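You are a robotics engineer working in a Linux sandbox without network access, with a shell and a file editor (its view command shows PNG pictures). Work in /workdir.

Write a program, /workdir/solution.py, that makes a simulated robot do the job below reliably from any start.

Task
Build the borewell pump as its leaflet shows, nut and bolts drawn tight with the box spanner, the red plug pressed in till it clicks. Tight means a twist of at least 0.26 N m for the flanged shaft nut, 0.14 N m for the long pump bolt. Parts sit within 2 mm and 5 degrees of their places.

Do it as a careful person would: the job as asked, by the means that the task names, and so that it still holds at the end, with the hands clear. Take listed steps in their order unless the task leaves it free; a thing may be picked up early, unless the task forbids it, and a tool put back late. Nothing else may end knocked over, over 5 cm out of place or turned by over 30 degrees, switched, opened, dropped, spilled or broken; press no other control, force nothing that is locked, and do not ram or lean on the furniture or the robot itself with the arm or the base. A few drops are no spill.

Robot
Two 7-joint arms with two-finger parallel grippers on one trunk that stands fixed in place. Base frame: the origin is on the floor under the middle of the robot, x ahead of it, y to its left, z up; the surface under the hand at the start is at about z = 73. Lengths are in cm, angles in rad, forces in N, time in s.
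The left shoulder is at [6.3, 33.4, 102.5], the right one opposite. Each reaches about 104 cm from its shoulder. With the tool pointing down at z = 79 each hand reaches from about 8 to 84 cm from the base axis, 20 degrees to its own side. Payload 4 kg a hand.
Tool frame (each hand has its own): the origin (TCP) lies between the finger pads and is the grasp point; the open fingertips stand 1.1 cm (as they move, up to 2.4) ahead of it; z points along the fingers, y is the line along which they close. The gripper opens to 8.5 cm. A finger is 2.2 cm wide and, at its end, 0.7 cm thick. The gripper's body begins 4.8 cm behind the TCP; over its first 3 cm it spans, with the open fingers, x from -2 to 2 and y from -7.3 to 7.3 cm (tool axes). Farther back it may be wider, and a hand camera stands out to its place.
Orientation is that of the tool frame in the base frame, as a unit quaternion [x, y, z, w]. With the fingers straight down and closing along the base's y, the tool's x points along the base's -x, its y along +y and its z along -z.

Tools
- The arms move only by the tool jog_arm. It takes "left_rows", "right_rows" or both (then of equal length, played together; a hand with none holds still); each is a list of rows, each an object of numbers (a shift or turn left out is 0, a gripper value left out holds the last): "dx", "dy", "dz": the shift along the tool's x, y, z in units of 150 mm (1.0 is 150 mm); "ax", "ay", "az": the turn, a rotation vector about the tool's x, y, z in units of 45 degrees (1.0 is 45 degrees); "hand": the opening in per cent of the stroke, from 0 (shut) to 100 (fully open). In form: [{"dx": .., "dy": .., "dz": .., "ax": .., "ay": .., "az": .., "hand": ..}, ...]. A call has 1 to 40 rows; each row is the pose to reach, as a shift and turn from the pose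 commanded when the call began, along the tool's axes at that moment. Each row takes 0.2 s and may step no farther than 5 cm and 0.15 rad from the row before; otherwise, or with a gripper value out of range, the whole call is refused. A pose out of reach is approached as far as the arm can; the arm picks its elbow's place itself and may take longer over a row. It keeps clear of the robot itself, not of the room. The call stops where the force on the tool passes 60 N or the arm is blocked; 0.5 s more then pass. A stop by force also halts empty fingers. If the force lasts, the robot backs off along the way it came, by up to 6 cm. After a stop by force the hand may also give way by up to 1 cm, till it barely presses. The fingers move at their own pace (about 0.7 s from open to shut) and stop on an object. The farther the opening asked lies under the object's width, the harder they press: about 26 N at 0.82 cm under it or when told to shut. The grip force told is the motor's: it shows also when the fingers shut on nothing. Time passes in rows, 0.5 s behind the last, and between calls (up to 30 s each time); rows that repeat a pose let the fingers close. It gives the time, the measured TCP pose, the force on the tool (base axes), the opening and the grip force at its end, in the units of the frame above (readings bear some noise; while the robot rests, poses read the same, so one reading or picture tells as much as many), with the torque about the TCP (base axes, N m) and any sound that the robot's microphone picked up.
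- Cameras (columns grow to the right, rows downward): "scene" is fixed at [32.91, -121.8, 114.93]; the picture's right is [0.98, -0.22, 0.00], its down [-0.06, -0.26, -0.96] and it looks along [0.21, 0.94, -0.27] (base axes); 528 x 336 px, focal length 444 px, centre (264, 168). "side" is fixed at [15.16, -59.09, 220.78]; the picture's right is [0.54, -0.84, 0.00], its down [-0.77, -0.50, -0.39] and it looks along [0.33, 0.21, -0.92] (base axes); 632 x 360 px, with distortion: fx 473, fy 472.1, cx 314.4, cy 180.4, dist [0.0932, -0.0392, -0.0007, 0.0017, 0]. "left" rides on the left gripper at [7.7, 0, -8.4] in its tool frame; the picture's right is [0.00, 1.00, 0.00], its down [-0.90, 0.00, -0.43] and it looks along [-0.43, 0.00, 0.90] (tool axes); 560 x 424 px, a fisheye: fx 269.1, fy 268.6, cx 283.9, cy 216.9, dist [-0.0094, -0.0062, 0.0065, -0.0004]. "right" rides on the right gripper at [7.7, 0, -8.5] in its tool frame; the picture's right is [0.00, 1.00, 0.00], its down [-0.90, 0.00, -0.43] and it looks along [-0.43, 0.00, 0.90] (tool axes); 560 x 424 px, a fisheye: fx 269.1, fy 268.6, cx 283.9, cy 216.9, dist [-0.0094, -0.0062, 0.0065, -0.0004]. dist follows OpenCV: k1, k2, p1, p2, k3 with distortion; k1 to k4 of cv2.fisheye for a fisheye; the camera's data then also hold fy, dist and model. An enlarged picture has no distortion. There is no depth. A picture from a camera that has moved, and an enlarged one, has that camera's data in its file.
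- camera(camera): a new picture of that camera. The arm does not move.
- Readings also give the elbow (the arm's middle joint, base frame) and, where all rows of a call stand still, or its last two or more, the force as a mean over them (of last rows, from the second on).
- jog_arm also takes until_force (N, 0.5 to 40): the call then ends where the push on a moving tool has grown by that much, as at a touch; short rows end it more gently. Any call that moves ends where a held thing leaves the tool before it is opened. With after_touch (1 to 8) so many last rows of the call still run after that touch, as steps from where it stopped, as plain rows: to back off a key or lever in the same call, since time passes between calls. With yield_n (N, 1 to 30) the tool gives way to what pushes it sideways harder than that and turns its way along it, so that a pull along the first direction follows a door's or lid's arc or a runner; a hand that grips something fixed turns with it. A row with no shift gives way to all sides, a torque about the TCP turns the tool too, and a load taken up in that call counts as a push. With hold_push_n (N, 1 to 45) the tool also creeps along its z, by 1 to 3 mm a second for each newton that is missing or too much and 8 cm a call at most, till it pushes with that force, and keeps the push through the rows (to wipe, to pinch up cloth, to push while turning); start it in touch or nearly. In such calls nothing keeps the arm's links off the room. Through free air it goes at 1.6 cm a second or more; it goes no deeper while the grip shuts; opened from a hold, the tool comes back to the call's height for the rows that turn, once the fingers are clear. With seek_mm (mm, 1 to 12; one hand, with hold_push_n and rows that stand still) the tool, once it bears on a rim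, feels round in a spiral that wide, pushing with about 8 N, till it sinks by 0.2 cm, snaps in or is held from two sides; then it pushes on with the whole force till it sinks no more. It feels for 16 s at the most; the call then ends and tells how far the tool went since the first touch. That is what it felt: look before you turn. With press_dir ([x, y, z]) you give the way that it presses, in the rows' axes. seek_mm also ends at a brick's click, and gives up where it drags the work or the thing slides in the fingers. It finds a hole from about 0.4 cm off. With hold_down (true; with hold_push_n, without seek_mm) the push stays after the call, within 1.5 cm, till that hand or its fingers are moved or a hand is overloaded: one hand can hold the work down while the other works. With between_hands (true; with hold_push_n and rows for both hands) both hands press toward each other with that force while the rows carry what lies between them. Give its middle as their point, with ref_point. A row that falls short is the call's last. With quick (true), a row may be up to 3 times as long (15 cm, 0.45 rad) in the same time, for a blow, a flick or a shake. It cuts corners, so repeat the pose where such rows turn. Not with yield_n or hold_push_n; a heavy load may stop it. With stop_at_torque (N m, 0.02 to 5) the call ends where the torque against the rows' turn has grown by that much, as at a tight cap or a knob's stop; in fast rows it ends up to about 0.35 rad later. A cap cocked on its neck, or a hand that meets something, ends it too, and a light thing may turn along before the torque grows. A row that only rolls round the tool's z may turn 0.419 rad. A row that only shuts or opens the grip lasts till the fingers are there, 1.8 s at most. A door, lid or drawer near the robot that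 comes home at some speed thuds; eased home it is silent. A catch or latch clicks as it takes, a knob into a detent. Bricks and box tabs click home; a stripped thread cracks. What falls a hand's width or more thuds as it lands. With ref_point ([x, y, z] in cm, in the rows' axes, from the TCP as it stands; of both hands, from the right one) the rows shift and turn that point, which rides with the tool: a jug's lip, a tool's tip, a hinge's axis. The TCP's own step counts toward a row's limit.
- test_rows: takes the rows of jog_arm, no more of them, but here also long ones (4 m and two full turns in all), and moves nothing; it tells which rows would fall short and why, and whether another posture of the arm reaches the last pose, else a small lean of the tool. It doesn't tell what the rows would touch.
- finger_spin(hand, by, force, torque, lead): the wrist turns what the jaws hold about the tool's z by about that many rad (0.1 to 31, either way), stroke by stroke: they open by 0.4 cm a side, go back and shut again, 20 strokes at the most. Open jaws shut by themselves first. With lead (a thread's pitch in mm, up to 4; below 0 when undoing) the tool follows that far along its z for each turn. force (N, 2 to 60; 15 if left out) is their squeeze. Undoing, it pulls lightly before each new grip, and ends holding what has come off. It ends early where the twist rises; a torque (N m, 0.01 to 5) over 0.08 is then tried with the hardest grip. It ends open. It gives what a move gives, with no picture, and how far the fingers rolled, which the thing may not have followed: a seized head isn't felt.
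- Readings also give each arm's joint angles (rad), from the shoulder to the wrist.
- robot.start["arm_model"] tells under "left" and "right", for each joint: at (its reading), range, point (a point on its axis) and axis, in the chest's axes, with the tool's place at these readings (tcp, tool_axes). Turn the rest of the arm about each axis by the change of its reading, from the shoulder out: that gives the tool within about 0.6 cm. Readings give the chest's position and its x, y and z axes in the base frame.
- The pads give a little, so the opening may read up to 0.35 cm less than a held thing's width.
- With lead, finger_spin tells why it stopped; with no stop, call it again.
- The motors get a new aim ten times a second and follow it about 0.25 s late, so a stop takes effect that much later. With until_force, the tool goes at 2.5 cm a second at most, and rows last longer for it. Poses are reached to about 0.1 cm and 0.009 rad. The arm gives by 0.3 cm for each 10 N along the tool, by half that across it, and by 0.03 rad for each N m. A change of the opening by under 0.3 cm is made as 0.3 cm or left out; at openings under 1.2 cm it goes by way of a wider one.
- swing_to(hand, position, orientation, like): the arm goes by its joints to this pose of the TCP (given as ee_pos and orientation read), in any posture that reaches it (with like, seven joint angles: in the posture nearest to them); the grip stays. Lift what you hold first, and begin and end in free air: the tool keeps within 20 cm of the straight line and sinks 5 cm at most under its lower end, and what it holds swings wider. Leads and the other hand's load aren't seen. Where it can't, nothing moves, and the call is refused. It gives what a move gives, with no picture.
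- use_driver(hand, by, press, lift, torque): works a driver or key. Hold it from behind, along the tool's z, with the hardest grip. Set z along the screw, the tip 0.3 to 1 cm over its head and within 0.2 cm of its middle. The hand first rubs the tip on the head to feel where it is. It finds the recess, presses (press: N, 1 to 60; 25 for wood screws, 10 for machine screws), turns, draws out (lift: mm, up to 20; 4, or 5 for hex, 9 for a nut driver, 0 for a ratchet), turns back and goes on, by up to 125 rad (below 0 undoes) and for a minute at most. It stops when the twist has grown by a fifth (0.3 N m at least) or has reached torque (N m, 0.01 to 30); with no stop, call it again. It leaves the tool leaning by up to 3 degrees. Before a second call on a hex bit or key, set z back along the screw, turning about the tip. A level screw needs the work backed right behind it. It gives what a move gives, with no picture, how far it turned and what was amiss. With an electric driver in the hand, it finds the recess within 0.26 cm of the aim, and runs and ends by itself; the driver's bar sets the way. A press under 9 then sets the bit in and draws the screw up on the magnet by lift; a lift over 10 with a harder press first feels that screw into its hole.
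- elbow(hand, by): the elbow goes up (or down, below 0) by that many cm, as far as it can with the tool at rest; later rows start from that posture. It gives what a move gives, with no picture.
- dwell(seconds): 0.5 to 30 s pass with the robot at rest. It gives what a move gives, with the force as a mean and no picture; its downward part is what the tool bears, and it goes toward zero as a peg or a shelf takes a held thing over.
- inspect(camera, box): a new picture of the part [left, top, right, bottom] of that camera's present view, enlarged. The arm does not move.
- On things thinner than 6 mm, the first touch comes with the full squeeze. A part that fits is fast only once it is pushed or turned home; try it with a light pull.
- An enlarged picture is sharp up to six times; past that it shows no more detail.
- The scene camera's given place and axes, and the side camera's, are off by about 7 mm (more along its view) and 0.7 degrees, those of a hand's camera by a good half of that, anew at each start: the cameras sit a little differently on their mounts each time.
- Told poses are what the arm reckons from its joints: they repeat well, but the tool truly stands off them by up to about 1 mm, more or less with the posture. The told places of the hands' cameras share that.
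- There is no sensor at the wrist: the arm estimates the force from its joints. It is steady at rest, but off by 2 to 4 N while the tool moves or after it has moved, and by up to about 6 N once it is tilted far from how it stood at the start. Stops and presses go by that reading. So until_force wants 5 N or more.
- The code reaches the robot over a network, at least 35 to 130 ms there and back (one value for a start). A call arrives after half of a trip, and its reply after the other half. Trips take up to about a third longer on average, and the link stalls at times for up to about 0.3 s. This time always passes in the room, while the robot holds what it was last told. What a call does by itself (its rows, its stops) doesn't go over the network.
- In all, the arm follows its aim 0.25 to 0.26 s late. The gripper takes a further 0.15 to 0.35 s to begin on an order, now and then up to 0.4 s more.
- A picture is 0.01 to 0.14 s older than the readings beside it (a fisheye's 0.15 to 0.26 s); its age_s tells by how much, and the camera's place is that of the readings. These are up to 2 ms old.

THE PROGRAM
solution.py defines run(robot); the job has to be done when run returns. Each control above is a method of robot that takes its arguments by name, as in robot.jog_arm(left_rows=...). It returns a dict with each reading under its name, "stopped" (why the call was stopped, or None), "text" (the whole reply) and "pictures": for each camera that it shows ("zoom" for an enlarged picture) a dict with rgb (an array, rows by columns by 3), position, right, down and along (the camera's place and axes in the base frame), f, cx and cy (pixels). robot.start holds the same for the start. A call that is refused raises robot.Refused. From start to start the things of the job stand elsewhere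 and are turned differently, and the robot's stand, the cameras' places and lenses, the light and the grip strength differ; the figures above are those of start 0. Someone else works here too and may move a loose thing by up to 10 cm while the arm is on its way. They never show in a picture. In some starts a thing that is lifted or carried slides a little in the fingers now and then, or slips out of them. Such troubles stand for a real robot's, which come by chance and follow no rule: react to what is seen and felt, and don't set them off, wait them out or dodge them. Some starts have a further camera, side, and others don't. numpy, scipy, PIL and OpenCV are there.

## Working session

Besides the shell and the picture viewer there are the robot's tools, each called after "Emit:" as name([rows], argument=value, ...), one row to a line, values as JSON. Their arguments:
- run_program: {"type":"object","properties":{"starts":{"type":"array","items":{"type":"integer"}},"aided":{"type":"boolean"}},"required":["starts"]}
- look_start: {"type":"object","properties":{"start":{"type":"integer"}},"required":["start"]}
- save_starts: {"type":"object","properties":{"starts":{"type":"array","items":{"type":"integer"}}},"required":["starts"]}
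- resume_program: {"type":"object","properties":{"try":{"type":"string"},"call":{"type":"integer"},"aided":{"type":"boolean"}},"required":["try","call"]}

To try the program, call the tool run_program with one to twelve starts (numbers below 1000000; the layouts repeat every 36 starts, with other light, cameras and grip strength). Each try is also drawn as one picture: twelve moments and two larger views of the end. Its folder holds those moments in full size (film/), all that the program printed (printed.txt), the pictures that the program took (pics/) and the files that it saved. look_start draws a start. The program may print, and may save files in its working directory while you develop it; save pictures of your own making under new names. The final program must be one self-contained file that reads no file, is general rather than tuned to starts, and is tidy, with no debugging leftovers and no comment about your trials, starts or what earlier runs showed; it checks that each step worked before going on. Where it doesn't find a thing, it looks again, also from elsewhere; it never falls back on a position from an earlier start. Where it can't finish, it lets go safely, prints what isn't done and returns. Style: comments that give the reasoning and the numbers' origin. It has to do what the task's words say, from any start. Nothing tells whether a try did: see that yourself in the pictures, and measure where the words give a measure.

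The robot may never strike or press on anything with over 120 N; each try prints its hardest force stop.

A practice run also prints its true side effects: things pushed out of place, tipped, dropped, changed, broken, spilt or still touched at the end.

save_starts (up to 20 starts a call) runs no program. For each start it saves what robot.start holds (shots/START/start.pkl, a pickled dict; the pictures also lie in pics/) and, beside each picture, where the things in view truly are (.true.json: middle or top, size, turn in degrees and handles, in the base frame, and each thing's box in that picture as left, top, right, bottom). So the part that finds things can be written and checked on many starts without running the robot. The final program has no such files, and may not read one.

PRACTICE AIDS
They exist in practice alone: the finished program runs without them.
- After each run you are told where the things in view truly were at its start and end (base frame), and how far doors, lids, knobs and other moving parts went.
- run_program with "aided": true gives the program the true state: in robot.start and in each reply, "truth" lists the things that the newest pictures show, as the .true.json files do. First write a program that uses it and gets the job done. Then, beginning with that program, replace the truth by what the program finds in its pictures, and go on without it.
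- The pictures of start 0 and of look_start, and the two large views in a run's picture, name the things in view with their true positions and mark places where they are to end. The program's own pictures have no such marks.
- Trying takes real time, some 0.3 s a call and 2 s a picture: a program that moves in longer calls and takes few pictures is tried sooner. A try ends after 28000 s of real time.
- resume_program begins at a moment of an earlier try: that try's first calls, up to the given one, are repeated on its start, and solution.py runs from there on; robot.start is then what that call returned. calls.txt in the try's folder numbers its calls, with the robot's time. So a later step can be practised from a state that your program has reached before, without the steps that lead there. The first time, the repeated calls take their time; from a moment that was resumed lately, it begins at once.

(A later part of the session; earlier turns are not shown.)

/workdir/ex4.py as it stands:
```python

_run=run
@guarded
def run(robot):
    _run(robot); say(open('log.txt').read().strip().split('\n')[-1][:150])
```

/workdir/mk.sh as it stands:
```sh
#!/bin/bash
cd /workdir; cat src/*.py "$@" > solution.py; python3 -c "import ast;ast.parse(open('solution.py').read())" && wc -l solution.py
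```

```bash
cd /workdir && ./mk.sh dbg.py ex4.py && cat src/h_arm.py src/i_finder.py
```

```text
2018 solution.py


# ---------------------------------------------------------------- moving among the things

EASY = 60 * DEG  # Turned so far from straight out, a leaning hand keeps the wrist clear of its limits.
HOVER = 6.0  # The hand looks at a thing from this far over its grasp.
ABOUT = 125 * DEG  # A hand that leans away from its camera is turned so far; then the arm has reach to spare.


class Arm(Hand):
    """A hand that finds its way through the room, with or without a load."""

    def __init__(self, robot, side, room):
        super().__init__(robot, side)
        self.room = room
        self.load = None  # What the fingers hold, with its pose in the tool frame.
        self.taken = None  # The same thing as it stood before it was picked up.
        self.held = 0.0  # The jaws' opening on it.
        self.shunned = []  # Poses that have just failed.

    def body(self, pose, points):
        """The given points of the tool, and the underside of the forearm, at this pose."""
        wrist = pose.p - WRIST * pose.R[:, 2]
        line = wrist + np.outer(np.arange(0, FOREARM, 1.2), unit(self.shoulder - wrist))
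        across = unit(np.cross(self.shoulder - wrist, UP))
        return np.vstack([pose(points)] + [line + 4 * side * across - 5.5 * UP for side in (-1, 0, 1)])

    def awkward(self, pose):
        """A cost for the arm's posture at a pose; infinite out of reach."""
        bend = self.bend(pose)
        if bend is None:
            return math.inf
        turn = (self.heading(pose) - self.bearing(pose.p)) * self.inward
        easy = EASY if pose.R[2, 0] > -0.15 else ABOUT
        failures = sum(math.dist(pose.p, other.p) < 8 and (pose.R * other.R).sum() > 2.85 for other in self.shunned)
        return abs(turn - easy) + 5 * max(0.4 - bend, 0) + 10 * max(abs(turn) - easy - 35 * DEG, 0) + 6 * failures

    def station(self, bearing, distance, height=35.0):
        """The tool pose for a picture straight down, from a place given from the shoulder."""
        eye = self.shoulder + distance * level(bearing)
        return self.aimed(np.r_[eye[:2], self.room.table + height], bearing + EASY * self.inward)

    def facing(self, point, distance, turn, lean):
        """The tool pose whose camera has a point in the middle of its picture, this far off."""
        R = hand_axes(self.bearing(point) + turn * self.inward, lean)
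        return Pose(point - R @ self.mount([0, 0, distance]), R)

    def vantages(self, thing, point, distance):
        """Two tool poses with a free view of a thing: one as steep and close as can be, and one
        that sees it from some 40 degrees off that."""
        tops, points, free = self.room.heights(1.0, 1.0, thing), hand_skin(STROKE), []
        for extra, lean, turn in itertools.product((0, 5, 12, 22), (25, 40, 55, 70, -10), range(-90, 121, 30)):
            pose = self.facing(point, distance + extra, turn * DEG, lean * DEG)
            if self.awkward(pose) < 4 and self.room.shortfall(tops, self.body(pose, points)) <= 0:
                ray = pose.R @ self.mount.R[:, 2]
                hidden = self.room.shortfall(tops, point - np.outer(np.arange(3, distance, 0.5), ray)) > 0
                free.append((extra + 2 * self.awkward(pose) + 30 * hidden, ray, pose))
        if not free:
            raise Blocked(f'the {thing.kind.name} lies where the camera cannot go')
        _, steep, first = min(free, key=lambda way: way[0] + 20 * math.acos(min(-way[1][2], 1)))
        return first, min(free, key=lambda way: way[0] + 60 * abs(way[1] @ steep - math.cos(40 * DEG)))[2]

    @property
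    def berth(self):
        """A pose out to the arm's own side, clear of the work and of the other arm."""
        return self.station(-20 * DEG * self.inward, 45, 42)

    def route(self, start, goal, opening, load):
        """Poses from start to goal that keep 1.5 cm from everything, and pass over the tallest
        loose part anywhere, since these may have been moved. None if the arm cannot get there."""
        points = hand_skin(opening)
        if load is not None:
            points = np.vstack([points, load.hull])
        tops = self.room.heights(1.5, HEAD.height + 1.2)
        for bow in (0, 6, 12, 20):  # Where the straight way is out of reach, it bows in toward the shoulder.
            corners = [start, *(end.moved(-bow * level(self.bearing(end.p))) for end in (start, goal) if bow), goal]
            line = [start] + [pose for a, b in zip(corners, corners[1:]) for pose in self.glide(a, b, 2.0)]
            need = np.array([pose.p[2] + self.room.shortfall(tops, self.body(pose, points)) for pose in line])
            # A load stays as low as it may, so that it has not far to fall.
            need = np.maximum(need, [pose.p[2] for pose in line] if load is None else min(start.p[2], goal.p[2]))
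            need = np.maximum(need, np.maximum(np.r_[need[1:], 0], np.r_[0, need[:-1]]))
            need[0], need[-1] = max(need[0], start.p[2]), max(need[-1], goal.p[2])
            need = np.minimum(np.maximum.accumulate(need), np.maximum.accumulate(need[::-1])[::-1])
            stops = [start] + [pose.moved((z - pose.p[2]) * UP) for pose, z in zip(line, need)] + [goal]
            if all(self.bend(pose) is not None for pose in stops[1:]):
                # The repeated poses at both ends let the lagging arm finish rising before it sets off.
                return [pose for a, b in zip(stops, stops[1:])
                        for pose in self.glide(a, b, 2.5) + [b] * (a is start or b is stops[-2])]
        return None

    def aloft(self, pose):
        """The pose brought high up and out to the arm's own side, with the same axes toward the arm."""
        bearing = -30 * DEG * self.inward
        R = about_z(bearing - self.bearing(pose.p)) @ pose.R
        for distance in (50, 44, 38, 32):
            place = self.shoulder + distance * level(bearing) + WRIST * R[:, 2]
            high = Pose([*place[:2], self.room.table + 33], R)
            if self.bend(high):
                return high
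        return self.berth

    def unwind(self, goal):
        """Over many moves the arm lets its elbow sink to one side or its wrist flip over, till
        joints run to their ends. High over everything it swings back to a plain posture."""
        self.carry(self.route(self.pose, self.aloft(self.pose), self.width, self.load) or [])
        if self.pose.p[2] > self.room.table + 28:
            try:
                self.swing(self.posture(self.aloft(goal), self.posture(goal)))
            except self.robot.Refused as refusal:
                print('   swing refused', refusal)
                raise Blocked('the arm cannot unwind') from refusal

    def travel(self, goal, opening=None):
        """Goes to a pose by a clear way, in a posture that can also go on down from there."""
        wound = self.joints[1] < -0.1 or abs(self.joints[2]) > 1.3 or abs(self.joints[4]) > 1.9
        if wound and self.load is None and math.dist(self.pose.p, goal.p) > 12:
            print('   wound', self.joints.round(2))
            self.unwind(goal)
        for onward in ([goal.moved(-HOVER * UP)], [], []):
            poses = self.route(self.pose, goal, max(self.width, opening or 0), self.load)
            if poses is None:
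                break
            if not self.reaches(poses + onward):
                self.unwind(goal)
            elif self.carry(poses, opening):
                return
            else:
                self.ease(self.pose.moved(4 * UP), 1.0)
        self.shunned.append(goal)
        raise Blocked('there is no clear way for the arm')

    def carry(self, poses, opening=None, **options):
        """Plays the poses, and notices when the jaws close in on where the load was."""
        arrived = self.follow(poses, opening, **options)
        if self.load is not None and (self.said('left the tool') or self.width < self.held - 0.5):
            self.load = None
            self.room.things.append(self.taken)  # The first place to look for it is where it came from.
            raise Slipped(f'the {self.taken.kind.name} keeps slipping out of the fingers')
        return arrived

    def ease(self, goal, step=0.3, **options):
        return self.carry(self.glide(self.pose, goal, step), **options)

    def delivery(self, held, target, period):
        """The easiest tool pose that brings a held thing to its target, or to one that looks the same."""
        poses = [target @ Pose([0, 0, 0], about_z(turn)) @ held.inv()
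                 for turn in np.arange(0, 2 * math.pi - 0.01, period or 5 * DEG)]
        return min(poses, key=self.awkward)

    def upright(self, target, period):
        """The tool pose that puts the load at the target, with the least turn about its axis
        that makes the two agree but for multiples of `period`."""
        pose = self.pose @ self.load.pose
        turn = (target.inv() @ Pose(pose.p, swing_onto(pose.R[:, 2], UP) @ pose.R)).yaw
        if period:
            turn -= wrap(turn, period)
        return target @ Pose([0, 0, 0], about_z(turn)) @ self.load.pose.inv()

    def lower(self, goal, force=10):
        """Brings the load over its goal and down, till it touches; gives how far it is short."""
        load = self.load.pose
        self.ease(goal.moved(((self.pose @ load).p[2] - (goal @ load).p[2]) * UP), 1.0)
        self.ease(goal, until_force=force)
        print('   short %.2f' % ((self.measured @ load).p[2] - (goal @ load).p[2]), self.force)
        return (self.measured @ load).p[2] - (goal @ load).p[2]

    def caught(self):
        """A light pull tells whether the load has taken on its thread; the arm gives 2 mm at 7 N."""
        start = self.pose
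        free = self.ease(start.moved(0.45 * UP), 0.1, until_force=7)
        print('   pull', free, self.force, self.measured.p[2] - start.p[2])
        if not free:
            self.ease(start)
        return not free

    def let_go(self, place, **state):
        """Opens the jaws round the load, which now stands at this place."""
        kind, self.load = self.load.kind, None
        self.grip(self.held + (0.6 if kind in (WASHER, BOLT) else 1.0))  # These two have walls close by.
        self.room.things.append(Thing(kind, place, **state))
        return self.room.things[-1]

    def can_push(self, start, goal, tops):
        """Whether the shut hand has room and reach for this straight push, and for the ways to and from it."""
        if not all((self.bend(pose) or 0) > 0.3 and abs(self.heading(pose) - self.bearing(pose.p)) < 150 * DEG
                   for pose in (start, goal)):
            return False
        return (all(self.room.shortfall(tops, self.body(pose, FIST)) <= 0 for pose in [start] + self.glide(start, goal, 1.5))
                and self.route(self.berth, start, 0, None) and self.route(goal, self.berth, 0, None))


# ---------------------------------------------------------------- finding the parts

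SEEN = 0.4  # Fits that score less than this are not trusted: true ones reach 0.55 to 0.8.
SURE = 0.6  # A part that scores less may lie otherwise than was thought.
# Where the camera goes for a round of pictures, as bearing (degrees) and distance from the shoulder.
STATIONS = ((0, 48), (22, 66), (45, 45), (-10, 32), (-38, 52), (-20, 68), (3, 68))
PIVOT = 8.5  # The survey finds a fallen bolt by its middle and the spanner by its handle: both lie this far up.


def guesses_at(thing, tilt, table):
    """The poses that a thing may have near its place, if it rests at this tilt."""
    kind = thing.kind
    if kind in LONG:  # The survey tells a bolt's line well, though not which end is which.
        turns = np.arange(-6, 7, 1.5) if kind is BOLT else np.arange(0, 180, 4)
        return [thing.pose.turned(about_z((end + turn) * DEG), thing.pose([0, 0, PIVOT]))
                for end in (0, 180) for turn in turns if tilt >= 90]
    turns = np.arange(0, 360, 6 if tilt >= 90 else 20) if tilt % 180 else np.arange(0, max(kind.period / DEG, 1), 10)
    # The head rolls till one of its lugs is on the table; the nut lies on a flat.
    rolls = {(HEAD, 90): (-32, -16, 0, 16, 32, 90), (HEAD, 124): (-30, 0, 30), (NUT, 116): (30,)}.get((kind, tilt), (0,))
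    place = np.r_[thing.middle[:2], thing.pose.p[2] if thing.perched and tilt < 90 else table]
    return [kind.resting(place, about_z(turn * DEG) @ spin([0, tilt * DEG, 0]) @ about_z(roll * DEG))
            for turn in turns for roll in rolls]


def attitude(views, thing, table):
    """The best fit to two pictures among all the ways in which a thing can lie."""
    kind, shape, fits = thing.kind, thing.kind.shape, []
    spread = leeway([0.3, 0.3, 0.02], [3, 3, 4])
    for tilt in (0, 20, *kind.rests):
        found = sorted((slide(views[0], shape, pose, 2.5, spread) for pose in guesses_at(thing, tilt, table)),
                       key=lambda pair: -pair[0])
        tried = []
        for _, pose in found:
            if len(tried) < 4 and all(np.linalg.norm(pose.beyond(other)[3:]) > 25 * DEG for other in tried):
                tried.append(pose)
                pose = refine(views[:1], shape, pose, spread, 0.15).pose
                # How far along the first line of sight it lies shows in the second picture.
                along = leeway([0.02, 0.02, 0.5], 0, swing_onto(UP, unit(views[0].cam.p - pose.p)))
                pose = locate(views[1], shape, [pose.nudged(along[:, 2] * k) for k in range(-2, 4)], 0.15, along, 1).pose
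                pose = refine(views, shape, pose, leeway(0.2, 5), 0.12).pose
                score = np.mean([refine([view], shape, pose, leeway(0.04, 0.5)).score for view in views])
                # Of two fits that match as well, the one that explains more edges is the true one.
                fits.append(((score - 0.3) * sum(len(view.edge_points(shape, pose)[0]) for view in views), Fit(pose, score)))
    print('   study', kind.name, ' '.join('%.0f:%.2f:%.0f' % (fit.pose.tilt / DEG, fit.score, m) for m, fit in sorted(fits, key=lambda pair: -pair[0])[:5]))
    return max(fits, key=lambda pair: pair[0])[1]


class Finder:
    """Keeps track of the things on the table, with the camera of the right arm. That arm does
    the work: only it reaches over the pump with the fingers down."""

    def __init__(self, robot):
        self.robot, self.room = robot, Room()
        self.hand, self.left = Arm(robot, 'right', self.room), Arm(robot, 'left', self.room)
        self.wanted = [VALVE, *[BOWL] * 4, HEAD, *[IMPELLER] * 4, POPPET, PLUG, WASHER, SLEEVE, NUT,
                       BOLT, BOLT, SPANNER]
        self.base = self.rack = None
        self.tours = 0
        self.dropped = set()  # Kinds of which a part has fallen, and so may lie any way up.

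    def tour(self):
        """A round of pictures; each round is taken from places a little off those of the last."""
        turn, rise = ((0, 0), (7, 3), (-7, 0))[self.tours % 3]
        self.tours += 1
        views = []
        for bearing, distance in STATIONS:
            self.hand.travel(self.hand.station((bearing + turn) * DEG, distance - rise, 35 + rise), STROKE)
            views.append(self.hand.look())
        return views

    def set_up(self):
        """Finds what is fixed to the table, sets the camera by the base, and finds the parts."""
        views = self.tour()
        survey = Survey(views, self.room.table)
        self.room.things = [survey.fixture(kind) for kind in (BASE, LEAFLET)]
        self.base = calibrate(self.hand, self.room.things[0].pose)
        self.room.table = self.base.p[2]
        for view in views:
            view.cam = view.told @ self.hand.fix
        survey = Survey(views, self.room.table)
        self.room.edge = survey.edge
        self.room.things = [Thing(BASE, self.base), survey.fixture(LEAFLET)]
        for thing in self.room.things:
            survey.claim(thing)
        rack = survey.fixture(RACK)
        handles = survey.sightings(SPANNER, lift=0.4, least=0.1)
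        survey.claim(rack)
        tray = survey.fixture(TRAY)
        washers = survey.sightings(WASHER, lift=1.5)
        if not handles or not washers:
            raise Trouble('the spanner or the washer is nowhere to be seen')
        # Rack and tray look alike from both ends; the spanner and the washer tell which is which.
        for thing, mark, end in ((rack, handles[0], -1), (tray, washers[0], 1)):
            if thing.pose.inv()(mark.p)[1] * end < 0:
                thing.pose = thing.pose @ Pose([0, 0, 0], about_z(math.pi))
        self.rack = rack.pose
        perches = [(SPANNER, handles[0]), (WASHER, washers[0]), (NUT, tray.pose @ Pose([0, -2.5, 1.2])),
                   *[(BOLT, rack.pose @ Pose([0, y, 0.4])) for y in (1.7, 6.2)]]
        self.room.things += [rack, tray] + [Thing(kind, pose, loose=True, perched=True) for kind, pose in perches]
        self.take_stock(survey)

    def take_stock(self, survey, refuted=()):
        """Finds the parts that lie on the table, bar at places where a close look has found none."""
        self.room.things = [thing for thing in self.room.things if thing.perched or not thing.loose]
        for thing in self.room.things:
            survey.claim(thing)
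        for search, kind in itertools.product((survey.standing, survey.fallen), dict.fromkeys(self.wanted)):
            missing = self.wanted.count(kind) - len(self.spare(kind))
            wrong = [thing.middle[:2] for thing in refuted if thing.kind is kind]
            found = [Thing(kind, pose, loose=True) for pose in search(kind, missing + len(wrong))] if missing else []
            for thing in [thing for thing in found if all(math.dist(thing.middle[:2], p) > 1.5 for p in wrong)][:missing]:
                self.room.things.append(thing)
                survey.claim(thing)
        print('   stock', [(t.kind.name[:4] + '~' * int(t.tipped), *t.middle[:2].round(1)) for t in self.room.things if t.loose and not t.perched])

    def spare(self, kind):
        return [thing for thing in self.room.things if thing.kind is kind and thing.loose]

    def examine(self, thing):
        """Measures an upright thing from close by, and gives the score of the fit."""
        kind, pose = thing.kind, thing.pose
        yaw = 8 if kind.period else 0
        if kind is BOLT:  # It leans in its hole.
            view = self.hand.look([pose([0, 0, 8]), pose([0, 0, kind.face])], 1.6)
            spread = leeway([0.15, 0.15, 0.1], [2, 2, yaw], pivot=2 * UP)
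        else:
            view = self.hand.look(pose([0, 0, kind.face]), max(kind.bulk[:2]) + kind.radius + 1.5)
            spread = leeway([0.3, 0.3, 0.1], [kind is SPANNER, kind is SPANNER, yaw])
        view.screen = RACK.shape, self.rack
        fit = locate(view, kind.shape, kind.turnings(pose, 30), 1.4, spread, 7)
        if fit.score > SEEN:  # One picture tells depth poorly, but the height that it stands at is known.
            ray = fit.pose([0, 0, kind.face]) - view.cam.p
            thing.pose = fit.pose.moved(ray * (pose.p[2] - fit.pose.p[2]) / ray[2])
        return fit.score

    def study(self, thing):
        """Finds how a thing lies, from two sides; False if it is not there."""
        kind, views = thing.kind, []
        middle, size = (thing.pose([0, 0, PIVOT]), PIVOT) if kind in LONG else (thing.middle, kind.radius + kind.bulk[1])
        for pose in self.hand.vantages(thing, middle, 16 + size):
            self.hand.travel(pose, STROKE)
            views.append(self.hand.look(middle, size + 2.5))
        fit = attitude(views, thing, self.room.table)
        if fit.score > SEEN - 0.05:
            over = fit.pose(kind.points)[:, 2].min() - self.room.table
            thing.pose = fit.pose.moved(-over * UP * (over < 0.2))  # What is that near the table rests on it.
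        return fit.score > SEEN - 0.05
```

```bash
cd /workdir && cat src/i_fitter.py
```

```text
# ---------------------------------------------------------------- taking the parts

SIDEWAYS = np.arange(-45, 61, 5) * DEG  # The leans at which the hand clears the table.


def measure_load(views, kind, pose, heading):
    """Finds how a load sits in the fingers: it may have slid down between the pads, or swung
    about them. Gives its pose in the room, or None if it does not show."""
    shape, axes, pivot = TUBE if kind is SPANNER else kind.shape, about_z(heading), pose.R[:, 2] * (kind.floor + 0.7)
    shift, span = ([0.2, 0.05, 0.3], 2.2) if kind in LONG else ([0.4, 0.1, 0.3], 0.7)
    spread, swings = leeway(shift, [2, 5, 5 if kind.period else 0], axes, pivot), (-3, 0, 3)
    if kind is NUT:  # Too little of it shows to tell so much; but held by two flats, it stays as it was taken.
        spread, swings = leeway([0.06, 0.06, 0.3], [1, 1.5, 5], axes, pivot), (0,)
    pose = locate(views[0], shape, [pose.moved(-slid * UP) for slid in (1.05, 0.7, 0, 0.35, -0.35)], span, spread, 3).pose
    if kind is HEAD:  # Held by its round neck, it may have turned.
        pose = locate(views[0], shape, kind.turnings(pose, 12), 0.2, spread, 3).pose
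    # A swing shows only in a few edges, so the first fit is tried against swung ones.
    swung = [pose.turned(spin(axes[:, 1] * swing * DEG), pose.p + pivot) for swing in (range(-7, 8) if kind is BOLT else swings)]
    if kind is BOLT:  # The sharper picture tells the tip from the other end of the thread.
        tip = leeway(0.01, [2, 5, 0], axes, pivot)
        swung = [locate(views[-1], shape, swung, 0.2, tip, 6).pose]
    fit = refine(views, shape, locate(views[0], shape, swung, 0.3 * (kind is not BOLT), spread, 3).pose, spread, 0.06)
    return fit.pose if fit.score > SEEN else None


class Fitter(Finder):
    """Takes the parts, after pushing them free or standing them up where that is needed."""

    @staticmethod
    def grasp_at(thing, heading, lean):
        """The tool pose whose pads take the thing, their lowest corners at its `floor` height."""
        R = swing_onto(UP, thing.pose.R[:, 2]) @ hand_axes(heading, lean)
        back = np.clip(1.3 * math.sin(lean), -0.65, 0.65)  # Leaning pads hold more of a low wall near their lower edge.
        point = thing.pose([0, 0, thing.kind.floor + (1.1 - abs(back)) * abs(math.sin(lean))])
        return Pose(point - R @ [-back, 0, fingertip(thing.kind.width)], R)

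    def grasps(self, thing, leans):
        """The clear grasps of an upright thing, each with its cost; the first leans are best."""
        hand, kind, points, found = self.hand, thing.kind, grasp_skin(thing.kind.width), []
        maps = [self.room.heights(margin, -0.6, thing) for margin in (0.15, 0.5, 1.0, 2.0)]
        if kind in (NUT, SPANNER):  # The pads go on two flats.
            headings = thing.pose.yaw + np.arange(0, 6.2, kind.period)
        else:
            headings = hand.bearing(thing.pose.p) + np.arange(-160, 161, 10) * DEG
        for (rank, lean), heading in itertools.product(enumerate(leans), headings):
            grasp = self.grasp_at(thing, heading, lean * DEG)
            cost = (hand.awkward(grasp) + hand.awkward(grasp.moved(HOVER * UP))) / 2 + 0.5 * rank
            if cost < math.inf:
                tight = sum(self.room.shortfall(tops, hand.body(grasp, points)) > 0 for tops in maps)
                if tight < len(maps):
                    found.append((cost + 0.4 * tight ** 2, grasp))
        return sorted(found, key=lambda way: way[0])

    def plan_grasp(self, thing, leans, target):
        """The best grasp from which the thing can be brought to the target, or None."""
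        hand, kind, plans = self.hand, thing.kind, self.grasps(thing, leans)

        def delivery(grasp):
            return hand.delivery(grasp.inv() @ thing.pose, target, kind.period)

        if kind is HEAD:  # Its lugs leave only two ways to set it down.
            plans.sort(key=lambda plan: plan[0] + hand.awkward(delivery(plan[1])))
        for cost, grasp in plans[:30]:
            if (hand.route(grasp, delivery(grasp), kind.width, Thing(kind, grasp.inv() @ thing.pose))
                    and hand.route(hand.pose, grasp.moved(HOVER * UP), STROKE, None)):
                print('   plan', kind.name, 'cost %.1f lean %.0f turn %.0f' % (cost, math.asin(grasp.R[2, 0]) / DEG, (hand.heading(grasp) - hand.bearing(grasp.p)) / DEG))
                return grasp
        return None

    def plan_push(self, thing):
        """The arm, first pose and shift of a push that brings a part out into the open."""
        kind, room, hand = thing.kind, self.room, self.hand
        near, clear, wide = (room.heights(margin, -0.6, thing) for margin in (0.25, 0.7, 1.5))
        points, starts, foot, ways = grasp_skin(kind.width), list(pushes(kind)), np.r_[thing.middle[:2], room.table], []
        for heading in np.arange(0, 360, 10) * DEG:
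            ends = []
            for length in range(3, 26, 2):
                end = Thing(kind, Pose(foot + length * level(heading)))
                if room.shortfall(near, end.pose(outline(kind.bulk, -0.4))) > 0 or room.inside(end.pose.p) < 4:
                    break
                grasps = (self.grasp_at(end, hand.bearing(end.pose.p) + turn * DEG, 35 * DEG) for turn in (-20, 10, 40))
                count = sum(hand.awkward(grasp.moved(HOVER * UP)) < math.inf
                            and room.shortfall(wide, hand.body(grasp, points)) <= 0 for grasp in grasps)
                # Where no single push will do, the next best is one out of the rack's lee and toward the robot.
                lee = max(10 - outside(self.rack.inv()(end.pose.p), RACK.bulk), 0)
                ends.append((length - 4 * count if count else 4 * lee + np.linalg.norm(end.pose.p[:2] - [30, 30]), length))
            ways += [(cost, length, heading) for cost, length in sorted(ends)[:2]]
        tries = [(cost + extra, length, heading, tops) for cost, length, heading in ways for extra, tops in ((0, clear), (15, near))]
        for _, length, heading, tops in sorted(tries, key=lambda way: way[0]):
            for start, arm in itertools.product(starts, (self.left, hand)):
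                start, shift = Pose(foot, about_z(heading)) @ start, (length + RUN_UP) * level(heading)
                if arm.can_push(start, start.moved(shift), tops):
                    print('   push', arm.side, kind.name, thing.pose.p, round(heading / DEG), length, start.R[:, 2], start.R[:, 0], tops is clear, '%.0f' % _)
                    return arm, start, shift
        raise Trouble(f'the {kind.name} cannot be reached')

    def push_out(self, thing):
        """Pushes a part that the hand cannot get round to where it can, with either arm."""
        arm, start, shift = self.plan_push(thing)
        if arm is self.left:
            self.hand.travel(self.hand.berth)
            arm.swing(arm.posture(arm.berth))
        arm.travel(start, 0)
        arm.shift(shift, 0.5, until_force=15)
        thing.pose = thing.pose.moved((arm.pose.p - start.p - RUN_UP * unit(shift)) * [1, 1, 0])
        thing.begun = True
        arm.travel(arm.berth)

    def holds(self, thing):
        """The clear grasps by which a thing can be moved, each with its width. They close level
        and square to its axis, so that leaning the hand tilts the thing by as much."""
        hand, kind, axis = self.hand, thing.kind, thing.pose.R[:, 2]
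        if not thing.tipped:
            return [(grasp, kind.width) for _, grasp in self.grasps(thing, (10, 20, 0, 30, -15, 40, -30, 50, 60))]
        maps, points = [self.room.heights(margin, 0, thing) for margin in (0.1, 0.6)], thing.pose(kind.points)
        headings = (math.atan2(axis[1], axis[0]) + np.array([0, math.pi]) if abs(axis[2]) < 0.98
                    else thing.pose.yaw + np.arange(0, 360, 15) * DEG)
        swept, found = np.vstack([points - down * UP for down in range(4)]), []
        for z, width in kind.waists:
            waist, fingers = thing.pose([0, 0, z]), grasp_skin(width)
            for heading, lean, share in itertools.product(headings, SIDEWAYS, (1, 0.6)):
                # The waist lies as far within the pads' edges as the ground allows.
                deep = share * min(1.1, (waist[2] - points[:, 2].min() - 0.1) / (math.cos(lean) + abs(math.sin(lean))))
                R = hand_axes(heading, lean)
                grasp = Pose(waist + R @ [(1.1 - deep) * np.clip(3 * lean, -1, 1), 0, deep - fingertip(width)], R)
                cost = hand.awkward(grasp) + hand.awkward(grasp.moved(HOVER * UP)) + 3 * (1 - share)
                if cost < math.inf and self.room.shortfall(maps[0], hand.body(grasp, fingers)) <= 0:
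                    x, y, ahead = grasp.inv()(swept).T
                    if not ((np.abs(x) < 1.2) & (np.abs(y) > width / 2 + 0.25) & (ahead < fingertip(width) + 0.1)).any():
                        found.append((cost + 5 * (self.room.shortfall(maps[1], hand.body(grasp, fingers)) > 0), grasp, width))
        return [way[1:] for way in sorted(found, key=lambda way: way[0])]

    def tiltings(self, thing, tilts):
        """The ways to bring a thing to one of these tilts: grasp, width and the hand's last lean."""
        holds = self.holds(thing)
        for tilt in tilts:
            ways = []
            for (grasp, width), sign in itertools.product(holds, (1, -1)):
                out, axis = np.cross(UP, grasp.R[:, 1]), thing.pose.R[:, 2]
                lean = math.asin(grasp.R[2, 0])
                last = lean + wrap(math.atan2(axis @ out, axis[2]) - sign * tilt)
                # A bolt cannot be stood on the table; it has to come upright in the grip that it is fitted with.
                if SIDEWAYS[0] <= last <= (-25 * DEG if thing.kind is BOLT and not tilt else SIDEWAYS[-1]):
                    # The best grasps come first, but so do leans well within their range.
                    cost = max(abs(lean - 0.15), abs(last - 0.15)) + 0.01 * len(ways) + 0.05 * self.hand.awkward(grasp)
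                    ways.append((cost, grasp, width, last))
            yield from (way[1:] for way in sorted(ways, key=lambda way: way[0])[:12])

    def open_spots(self, thing):
        """Places in easy reach, those first that are farthest from all things and from the table's edge."""
        others = [block for other in self.room.things if other is not thing for block in other.blocks]
        spots = [np.r_[(self.hand.shoulder + distance * level(bearing * DEG))[:2], self.room.table]
                 for distance in range(36, 61, 4) for bearing in range(-40, 60, 6)]
        return sorted(spots, key=lambda spot: 0.05 * np.linalg.norm(spot - thing.middle) - min(
            self.room.inside(spot) - 3, *[outside(pose.inv()(spot), bulk) for pose, bulk in others]))[:12]

    def plan_turn(self, thing, tilts):
        """A grasp, its width and the tool pose that sets the thing down at one of these tilts,
        so that it is upright, or so that the next grasp gets it on."""
        hand, room, kind = self.hand, self.room, thing.kind
        tops, spots = room.heights(1.5, 0, thing), self.open_spots(thing)
        for grasp, width, lean in self.tiltings(thing, tilts):
            load, fingers = Thing(kind, grasp.inv() @ thing.pose), grasp_skin(width)
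            for spot, turn in itertools.product(spots, (90, 60, 120, -90, 30, 0)):
                R = hand_axes(hand.bearing(spot) + turn * DEG, lean)
                laid = Thing(kind, kind.resting(spot + 0.05 * UP, R @ load.pose.R))
                place = laid.pose @ load.pose.inv()
                place = place.moved(max(room.table + 0.15 - place(fingers)[:, 2].min(), 0) * UP)
                if (hand.awkward(place) < 4 and room.shortfall(tops, np.vstack([hand.body(place, fingers), laid.hull + UP])) <= 0
                        and (not laid.tipped or any(self.tiltings(laid, self.next_tilts(laid))))
                        and hand.route(grasp, place, width, load) and hand.route(hand.pose, grasp.moved(HOVER * UP), STROKE, None)):
                    print('   turn', kind.name, 'tilt %.0f -> %.0f' % (thing.pose.tilt / DEG, laid.pose.tilt / DEG), 'lean %.0f -> %.0f' % (math.asin(grasp.R[2, 0]) / DEG, lean / DEG), 'turn', turn, 'at', spot[:2], 'drop %.1f' % ((place @ load.pose).p[2] - laid.pose.p[2]))
                    return grasp, width, place, laid.tipped
        return None

    @staticmethod
    def next_tilts(thing):
        """One grasp tilts a thing by 100 degrees at the most, so one that is upside down goes by
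        way of its side. The squat ones right themselves from 30 degrees."""
        return np.array([90] if thing.pose.tilt > 140 * DEG else [0] if thing.kind in LONG else [0, 15, 30]) * DEG

    def turn(self, thing, tilts):
        """Picks up a thing and sets it down in the open at another tilt; False if there is no way to."""
        hand, plan = self.hand, self.plan_turn(thing, tilts)
        if plan and self.take(thing, *plan[:2]):
            hand.travel(plan[2].moved(UP))
            hand.ease(plan[2], until_force=8)
            hand.let_go(hand.pose @ hand.load.pose, loose=True, perched=thing.kind is SPANNER and not plan[3]).begun = True
            hand.shift(HOVER * UP)
        return plan is not None

    def take(self, thing, grasp, width):
        """Goes down to the grasp and shuts the jaws; False if they do not close on the thing."""
        hand, kind = self.hand, thing.kind
        hand.travel(grasp.moved(HOVER * UP), width + GAPE)
        # An opening 0.9 cm under the width gives the full squeeze.
        if hand.move(grasp, 0.5, until_force=10) and abs(hand.grip(max(width - 0.9, 0)) - width) < 0.3:
            pose = hand.pose.inv() @ thing.pose
            hand.load = Thing(kind, pose.moved(-pose([0, 0, kind.floor]) * [0, 1, 0]))  # The jaws centre it.
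            hand.taken, hand.held = thing, hand.width
            self.room.things.remove(thing)
            return True
        print('   missed', hand.width, hand.pose.beyond(grasp)[:3])
        hand.shunned.append(grasp)
        hand.grip(width + GAPE)
        hand.shift(HOVER * UP)
        return False

    def confirm(self, thing, grasp):
        """Takes a close look at a thing, first from over its grasp; False if it is not there."""
        hand, kind, score = self.hand, thing.kind, 0
        if grasp:
            hand.travel(grasp.moved(HOVER * UP), kind.width + GAPE)
            score = self.examine(thing)
        if kind in LONG and not thing.tipped:  # In the rack it can hardly be missed, so the jaws get one try anyway.
            return score > SEEN or not hand.shunned
        return (score > SURE and kind not in self.dropped) or self.study(thing)

    def handle(self, thing, leans, target):
        """Takes a thing so that it can be fitted, or else turns or pushes it toward that."""
        kind = thing.kind
        if not thing.tipped:
            grasp, width = self.plan_grasp(thing, leans, target), kind.width
        else:
            grasp, width, _ = next(self.tiltings(thing, [0] if kind is BOLT else []), (None, 0, 0))
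        if grasp:
            self.take(thing, grasp, width)
        elif not self.turn(thing, [*self.next_tilts(thing), thing.pose.tilt]):
            self.push_out(thing)

    def fetch(self, kind, leans, target):
        """Finds a part of this kind and takes hold of it."""
        hand, refuted = self.hand, []
        for _ in range(16):
            spare = sorted(self.spare(kind), key=lambda thing: np.linalg.norm(thing.pose.p - hand.shoulder))
            spare = [thing for thing in spare if thing.begun] or spare
            if not spare:
                self.take_stock(Survey(self.tour(), self.room.table), refuted)
                continue
            # Those that are hard to get at are left till last; by then there is more room.
            plans = ((thing, self.plan_grasp(thing, leans, target)) for thing in spare if not thing.tipped)
            thing, grasp = next((plan for plan in plans if plan[1]), (spare[0], None))
            try:
                if self.confirm(thing, grasp):
                    self.handle(thing, leans, target)
                else:
                    self.room.things.remove(thing)
                    refuted.append(thing)
                    self.take_stock(Survey(self.tour(), self.room.table), refuted)
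            except Blocked:
                if hand.load:
                    raise
            if hand.load:
                hand.shunned.clear()
                return
        raise Trouble(f'the {kind.name} could not be found and taken')

    # ------------------------------------------------------------ measuring in the hand

    def sight(self, over, shape, guesses):
        """Holds the load just short of the tool pose `over`, and measures it and a mark of the
        given shape in one picture, so that the camera's own errors drop out. Gives the mark's
        pose; its turn is measured too if there are several guesses at that."""
        hand, kind = self.hand, self.hand.load.kind
        for aside in (0, 1.5, -1.5):  # If the load does not show, it is tried against another background.
            back = about_z(hand.heading(over)) @ [max(kind.radius, 1) + 1.2, aside, 0]
            hand.travel(over.moved(-back))
            held = hand.pose @ hand.load.pose
            if kind in LONG:  # One picture for its whole length, and a sharper one for its tip and the mark.
                views = [hand.look([held.p, held([0, 0, kind.floor])], 2.0),
                         hand.look([held.p + back - 2.4 * UP, held.p + back, held([0, 0, 1.5])], 1.5)]
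            else:
                views = [hand.look(held([0, 0, kind.height / 4]) + 0.3 * back, max(kind.bulk[:2]) + kind.radius + 2.5)]
            held = measure_load(views, kind, held, hand.heading(hand.pose))
            if held:
                break
        else:
            raise Trouble(f'the {kind.name} does not show in the fingers')
        hand.load.pose = hand.pose.inv() @ held
        views[-1].screen = kind.shape, held
        spread = leeway([0.1, 0.1, 0.06], [0, 0, 5 * (len(guesses) > 1)])
        return locate(views[-1], shape, guesses, 0.4, spread, len(guesses)).pose
```

```bash
cd /workdir && cat src/j_build.py src/k_run.py
```

```text
# ---------------------------------------------------------------- the steps of the leaflet

LEANS = (30, 35, 40, 45, 50)  # Leaning so, the hand's body passes the shaft while a part goes down it.
# A part that has landed on a rim is tried again so far aside: along the line of sight, then across it.
ASIDE = ((0, 0, 0), (0, 0, 0), (0.12, 0, 0), (-0.12, 0, 0), (0, 0.12, 0), (0, -0.12, 0))


class Builder(Fitter):
    """Puts the pump together."""

    def __init__(self, robot):
        super().__init__(robot)
        self.pump = base_shape()  # Grows with each part that is fitted.
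        self.top = STUD
        self.parts = {}  # The part last fitted of each kind.
        self.bolts = {}
        self.tip_error = 0.0

    def start(self):
        self.left.move(Pose(self.left.shoulder + [36, 9, 10], self.left.pose.R), 4)
        self.hand.swing(self.hand.posture(self.hand.station(0, 50, 42)))

    def check(self, thing, turn):
        """Measures a part on the pump from a slant, where its height shows as a shift."""
        hand, kind, place = self.hand, thing.kind, thing.pose
        heading, middle = hand.bearing(place.p) + turn, place([0, 0, kind.face])
        hand.travel(hand.aimed(middle + 17 * UP - 10 * level(heading), heading, 30 * DEG))
        view = hand.look(middle, max(kind.bulk[:2]) + max(kind.radius, 2.5) + 1.5)
        view.screen = kind.shape, place
        pump = locate(view, self.pump, [self.base], 0.3, leeway(0.1, 0)).pose
        view.screen = self.pump, pump
        guesses = [pose.moved(pump.p - self.base.p + high * UP)
                   for high in (0.8, 0, 0.4) for pose in kind.turnings(place, 12 * (kind is HEAD))]
        fit = locate(view, kind.shape, guesses, 0.1, leeway([0.05, 0.05, 0.2], [1.5, 1.5, 3 if kind.period else 0]), 4)
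        return Fit(fit.pose.moved(self.base.p - pump.p), fit.score)

    def seated(self, thing, felt=True):
        """Whether a part sits in its place; if not, it is marked to be taken again. If the hand
        has `felt` it go down, only two pictures that agree can overrule that."""
        fits = []
        for turn in (EASY, 100 * DEG):
            fits.append(self.check(thing, turn))
            off = fits[-1].pose.beyond(thing.pose)
            # The head's lugs have to stand over those of the base, for the bolts to find their threads.
            askew = fits[-1].pose.tilt > 4 * DEG or (thing.kind is HEAD and abs(off[5]) > 2 * DEG)
            if fits[-1].score > SEEN and off[2] < 0.3 and not askew:
                return True
        if felt and min(fit.score for fit in fits) < SEEN:
            return True
        thing.pose = max(fits, key=lambda fit: fit.score).pose
        thing.loose = thing.perched = thing.begun = True
        return False

    def insert(self, kind, place, leans, mark=None, drop=0.1, force=10):
        """Fetches a part and lowers it to `drop` over its place. `mark` is the shape and pose
        that it is aimed by; gives the place as the camera has it."""
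        hand = self.hand
        above = Pose([*place.p[:2], self.base.p[2] + self.top + 0.8], place.R)
        period = 0 if kind in (NUT, BOLT) else kind.period
        shape, pose = mark or (self.pump, self.base)
        if hand.load is None:
            self.fetch(kind, leans, above)
        for attempt, aside in enumerate(ASIDE):
            seen = self.sight(hand.delivery(hand.load.pose, above, period), shape, [pose]) @ pose.inv() @ place
            if mark is None and attempt != 1:
                # The casing parts have play on each other; going only part way with them keeps the stack straight.
                seen = seen.moved(0.4 * (place.p - seen.p) * [1, 1, 0])
            goal = seen.moved(drop * UP + about_z(hand.heading(hand.pose)) @ aside)
            if hand.lower(hand.upright(goal, period), force) < 0.25 or (kind in (NUT, BOLT) and hand.caught()):
                return seen
        raise Trouble(f'the {kind.name} does not go down')

    def fitted(self, thing):
        seat = thing.pose.p[2] - self.base.p[2]
        self.wanted.remove(thing.kind)
        self.pump.stacked(thing.kind.shape, seat)
        self.top = max(self.top, seat + thing.kind.height)
        self.parts[thing.kind] = thing

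    def stack(self, kind, seat, drop=0.1, on=None):
        """Fits a part whose underside belongs `seat` over the table; it is let go `drop` above
        that. It is aimed by the whole pump, or by the one part that it goes `on`."""
        hand, place = self.hand, self.base @ Pose([0, 0, seat])
        for _ in range(3):
            try:
                self.insert(kind, place, LEANS, on and (on.shape, self.parts[on].pose), drop)
                if kind is IMPELLER:  # It has 5 degrees of play on the shaft, and the nut will drag it clockwise.
                    hand.ease(hand.pose.turned(about_z(2.5 * DEG), (hand.pose @ hand.load.pose).p))
                thing, felt = hand.let_go(place), True
            except Slipped:
                if math.dist(hand.pose.p[:2], place.p[:2]) > 6:
                    raise
                thing, felt = hand.taken, False  # It has fallen over the pump, and maybe into its place.
                thing.pose, thing.loose = place, False
                self.dropped.add(kind)
            if self.seated(thing, felt):
                self.fitted(thing)
                return
        raise Trouble(f'the {kind.name} does not sit in its place')

    def run_down(self):
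        """Turns what the jaws hold down its thread, of 1 mm pitch, till it is snug."""
        hand = self.hand
        for _ in range(6):
            hand.read(self.robot.finger_spin(hand=hand.side, by=31, lead=1.0, torque=0.05))
            hand.pose = hand.measured
            print('   z', hand.pose.p)
            if hand.said('twist'):
                return
            if hand.said('nothing'):
                break
        raise Trouble('the thread does not take')

    def start_nut(self):
        place = self.base @ Pose([0, 0, 13.8])
        self.insert(NUT, place, (0,), (SLEEVE.shape, self.parts[SLEEVE].pose), drop=0.6, force=8)
        self.hand.load = None  # From here on the thread holds it.
        self.room.things.append(Thing(NUT, place))
        self.run_down()
        self.fitted(self.room.things[-1])

    def start_bolt(self, side):
        hand, lug = self.hand, self.parts[HEAD].pose @ Pose([0, side * LUG, 0])
        place = lug @ Pose([0, 0, 2.6 - SHANK])
        seen = self.insert(BOLT, place, (-20, -25, -30, -35, -40), (EYE, lug), drop=0.95, force=8)
        bolt = hand.let_go(Pose(seen.p + 0.65 * UP, about_z((hand.pose @ hand.load.pose).yaw)))
        hand.shift(3 * UP)
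        for _ in range(2):
            grasp = min((Pose(bolt.pose([0, 0, SHANK + 0.2 + fingertip(1.0)]), hand_axes(bolt.pose.yaw + k * BOLT.period, 0))
                         for k in range(6)), key=hand.awkward)
            hand.move(grasp.moved(2 * UP))
            self.examine(bolt)
        hand.move(grasp, 0.3, until_force=8)
        self.run_down()
        bolt.pose = place
        self.wanted.remove(BOLT)
        self.bolts[side] = bolt

    def take_spanner(self):
        if self.hand.load is None:
            self.fetch(SPANNER, (-20, -25, -30), self.base @ Pose([0, 0, self.top + 0.8]))

    def put_spanner_back(self):
        """Its hole leaves 1 mm of play and has no chamfer. So the tube is tilted, its low edge is
        dipped in and drawn against the wall, and then it is righted."""
        hand = self.hand
        self.take_spanner()
        home = self.rack @ Pose([0, -4.6, 0.4])
        for _ in range(5):
            seen = self.sight(hand.delivery(hand.load.pose, home.moved(4.8 * UP), math.pi), HOLSTER, [home])
            goal = hand.upright(seen, math.pi)
            out = level(hand.heading(goal))
            way = [goal.moved(z * UP).turned(spin(np.cross(UP, out) * tilt * DEG), seen.p + z * UP).moved(x * out)
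                   for x, z, tilt in ((-0.15, 4.7, 10), (-0.15, 4.0, 10), (0.12, 3.95, 10), (0.05, 3.6, 10), (0, 3.2, 0))]
            hand.ease(way[0], 1.0)
            hand.carry([pose for a, b in zip(way, way[1:]) for pose in hand.glide(a, b, 0.15, 0.03)], until_force=14)
            if hand.lower(goal.moved(0.15 * UP)) < 0.3:
                hand.let_go(home, loose=True, perched=True)
                return
        raise Trouble('the spanner does not go back into the rack')

    def engage(self, thing):
        """Sets the spanner's socket on a hexagon head; False if it rides on top of it."""
        hand, kind = self.hand, thing.kind
        flats = Pose([0, 0, 0], about_z(30 * DEG))  # The socket's flats face along the handle.
        for _ in range(2):  # The first look may call for a turn of the hand; then it looks again.
            above = Pose([*thing.pose.p[:2], self.base.p[2] + self.top + 0.7], thing.pose.R) @ flats
            seen = self.sight(hand.delivery(hand.load.pose, above, kind.period), kind.shape, kind.turnings(thing.pose, 30))
            turn, thing.pose = wrap(seen.yaw - thing.pose.yaw, kind.period), Pose(thing.pose.p, seen.R)
            if abs(turn) < 8 * DEG:
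                break
        # The tip's place is least sure along the line of sight; earlier touches tell how far it is off.
        ray = hand.pose.R @ (hand.load.pose.p - hand.mount.p)
        seen = seen.moved(-self.tip_error * ray / ray[2])
        start = hand.upright(seen.moved((kind.height + 0.2) * UP) @ flats, kind.period)
        hand.lower(start)
        # Rocked to and fro under a light push, it slides down its chamfer from 2 mm off.
        hand.carry([start.turned(about_z(8 * DEG * math.sin(i * math.pi / 4)), seen.p) for i in range(21)],
                   hold_push_n=7, press_dir=(-UP @ start.R).tolist())
        sunk = start.p[2] - hand.pose.p[2] - 0.2 - 0.12  # The arm gives 1.2 mm under that push.
        print('   sunk %.2f' % sunk)
        depth = (0.76 if kind is NUT else 0.66) * (sunk > 0.33)  # The hexagon's height over the flange.
        self.tip_error = np.clip(self.tip_error + 0.8 * (sunk - depth), -0.4, 0.4)
        hand.ease(hand.pose.moved(0.25 * UP))
        return sunk > 0.33

    def wrench(self, torque):
        """One stroke of the spanner, in short steps; True once the twist is there. The torque
        reading is off by up to 0.2 N m, so the twist also has to pry the jaws apart a little,
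        which takes about 0.45 N m."""
        hand = self.hand
        start, axis, idle, width = hand.pose, (hand.pose @ hand.load.pose).p, hand.torque[2], hand.width
        turn, tight = 0, False
        while not tight and turn < 95 and hand.bend(start.turned(about_z(-(turn + 7) * DEG), axis)):
            turn += 7
            hand.ease(start.turned(about_z(-turn * DEG), axis))
            twist, spread = hand.torque[2] - idle, hand.width - width
            print('    turn', turn, 'twist %.2f (%.2f) spread %.2f' % (twist, hand.torque[2], spread))
            tight = (twist > torque and spread > 0.04) or (twist > torque / 2 and spread > 0.25)
        # Turned back into the middle of its 13 degrees of play, the socket comes off freely.
        hand.ease(start.turned(about_z(-(turn - (11 if tight else 8)) * DEG), axis))
        return tight

    def tighten(self, thing, torque):
        self.take_spanner()
        for _ in range(10):
            tight = self.engage(thing) and self.wrench(torque)
            self.hand.ease(self.hand.pose.moved(1.2 * UP))
            if tight:
                return
        raise Trouble(f'the {thing.kind.name} does not come tight')

    def press_plug(self):
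        hand, place = self.hand, self.parts[PLUG].pose
        finger = Pose(place([0, 0, PLUG.height + fingertip(0) + 1.0]), hand_axes(hand.bearing(place.p) + EASY, 0))
        hand.travel(finger, 0)
        for force in (15, 32):
            hand.move(finger.moved(-2.5 * UP), 0.1, until_force=force)
            clicked = hand.said('snap') or hand.said('click')
            print('   press', force, hand.measured.p[2] - finger.p[2] + 1, hand.force)
            hand.move(finger, 0.5)
            if clicked:
                return
        raise Trouble('the plug does not click')

    def steps(self):
        """The leaflet's steps. Seats are heights over the table, summed from the parts' outlines."""
        steps = [('raise the arms', self.start), ('look round', self.set_up), ('thrust washer', lambda: self.stack(WASHER, 4.2, 1.4))]
        for i in range(4):
            steps += [(f'impeller {i + 1}', lambda i=i: self.stack(IMPELLER, 4.6 + 2 * i, 0.35)),
                      (f'bowl {i + 1}', lambda i=i: self.stack(BOWL, 4.5 + 2 * i))]
        return steps + [
            ('sleeve', lambda: self.stack(SLEEVE, 12.6, 0.3)),
            ('shaft nut', self.start_nut),
            ('tighten the nut', lambda: self.tighten(self.parts[NUT], 0.65)),
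            ('spanner back after the nut', self.put_spanner_back),
            ('valve body', lambda: self.stack(VALVE, 12.5)),
            ('poppet', lambda: self.stack(POPPET, 15.2)),
            ('discharge head', lambda: self.stack(HEAD, 15.9)),
            ('first bolt', lambda: self.start_bolt(1)),
            ('second bolt', lambda: self.start_bolt(-1)),
            ('tighten the first bolt', lambda: self.tighten(self.bolts[1], 0.45)),
            ('tighten the second bolt', lambda: self.tighten(self.bolts[-1], 0.45)),
            ('spanner back after the bolts', self.put_spanner_back),
            ('plug', lambda: self.stack(PLUG, 19.6, 0.2, HEAD)),
            ('press the plug', self.press_plug)]

    def build(self, steps):
        while steps:
            for attempt in range(5):
                try:
                    steps[0][1]()
                    break
                except Slipped:
                    print('SLIP', self.hand.taken.kind.name, self.hand.pose.p - self.hand.taken.pose.p)
                    self.hand.look()
                    self.dropped.add(self.hand.taken.kind)
                    if attempt == 4:
                        raise
            mark(self, steps.pop(0)[0])

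    def set_aside(self):
        """Puts what the hand still holds back where it came from, till it touches, and lets go."""
        hand = self.hand
        if hand.load.kind is SPANNER:
            self.put_spanner_back()
        else:
            back = hand.taken.pose @ hand.load.pose.inv()
            hand.travel(back.moved(HOVER * UP))
            hand.ease(back, until_force=8)
            hand.let_go(hand.pose @ hand.load.pose)

    def withdraw(self):
        """Leaves the hand empty and clear of the work."""
        hand = self.hand
        try:
            if hand.load:
                self.set_aside()
            hand.travel(hand.berth)
        except (Trouble, self.robot.Refused) as trouble:
            print(f'The hand could not be taken clear: {trouble}.')


def run(robot):
    builder = Builder(robot)
    steps = builder.steps()
    try:
        builder.build(steps)
    except (Trouble, robot.Refused) as trouble:
        print(f'Stopped: {trouble}. Not done: ' + ', '.join(name for name, _ in steps) + '.')
    else:
        print('The pump is built.')
    builder.withdraw()
```

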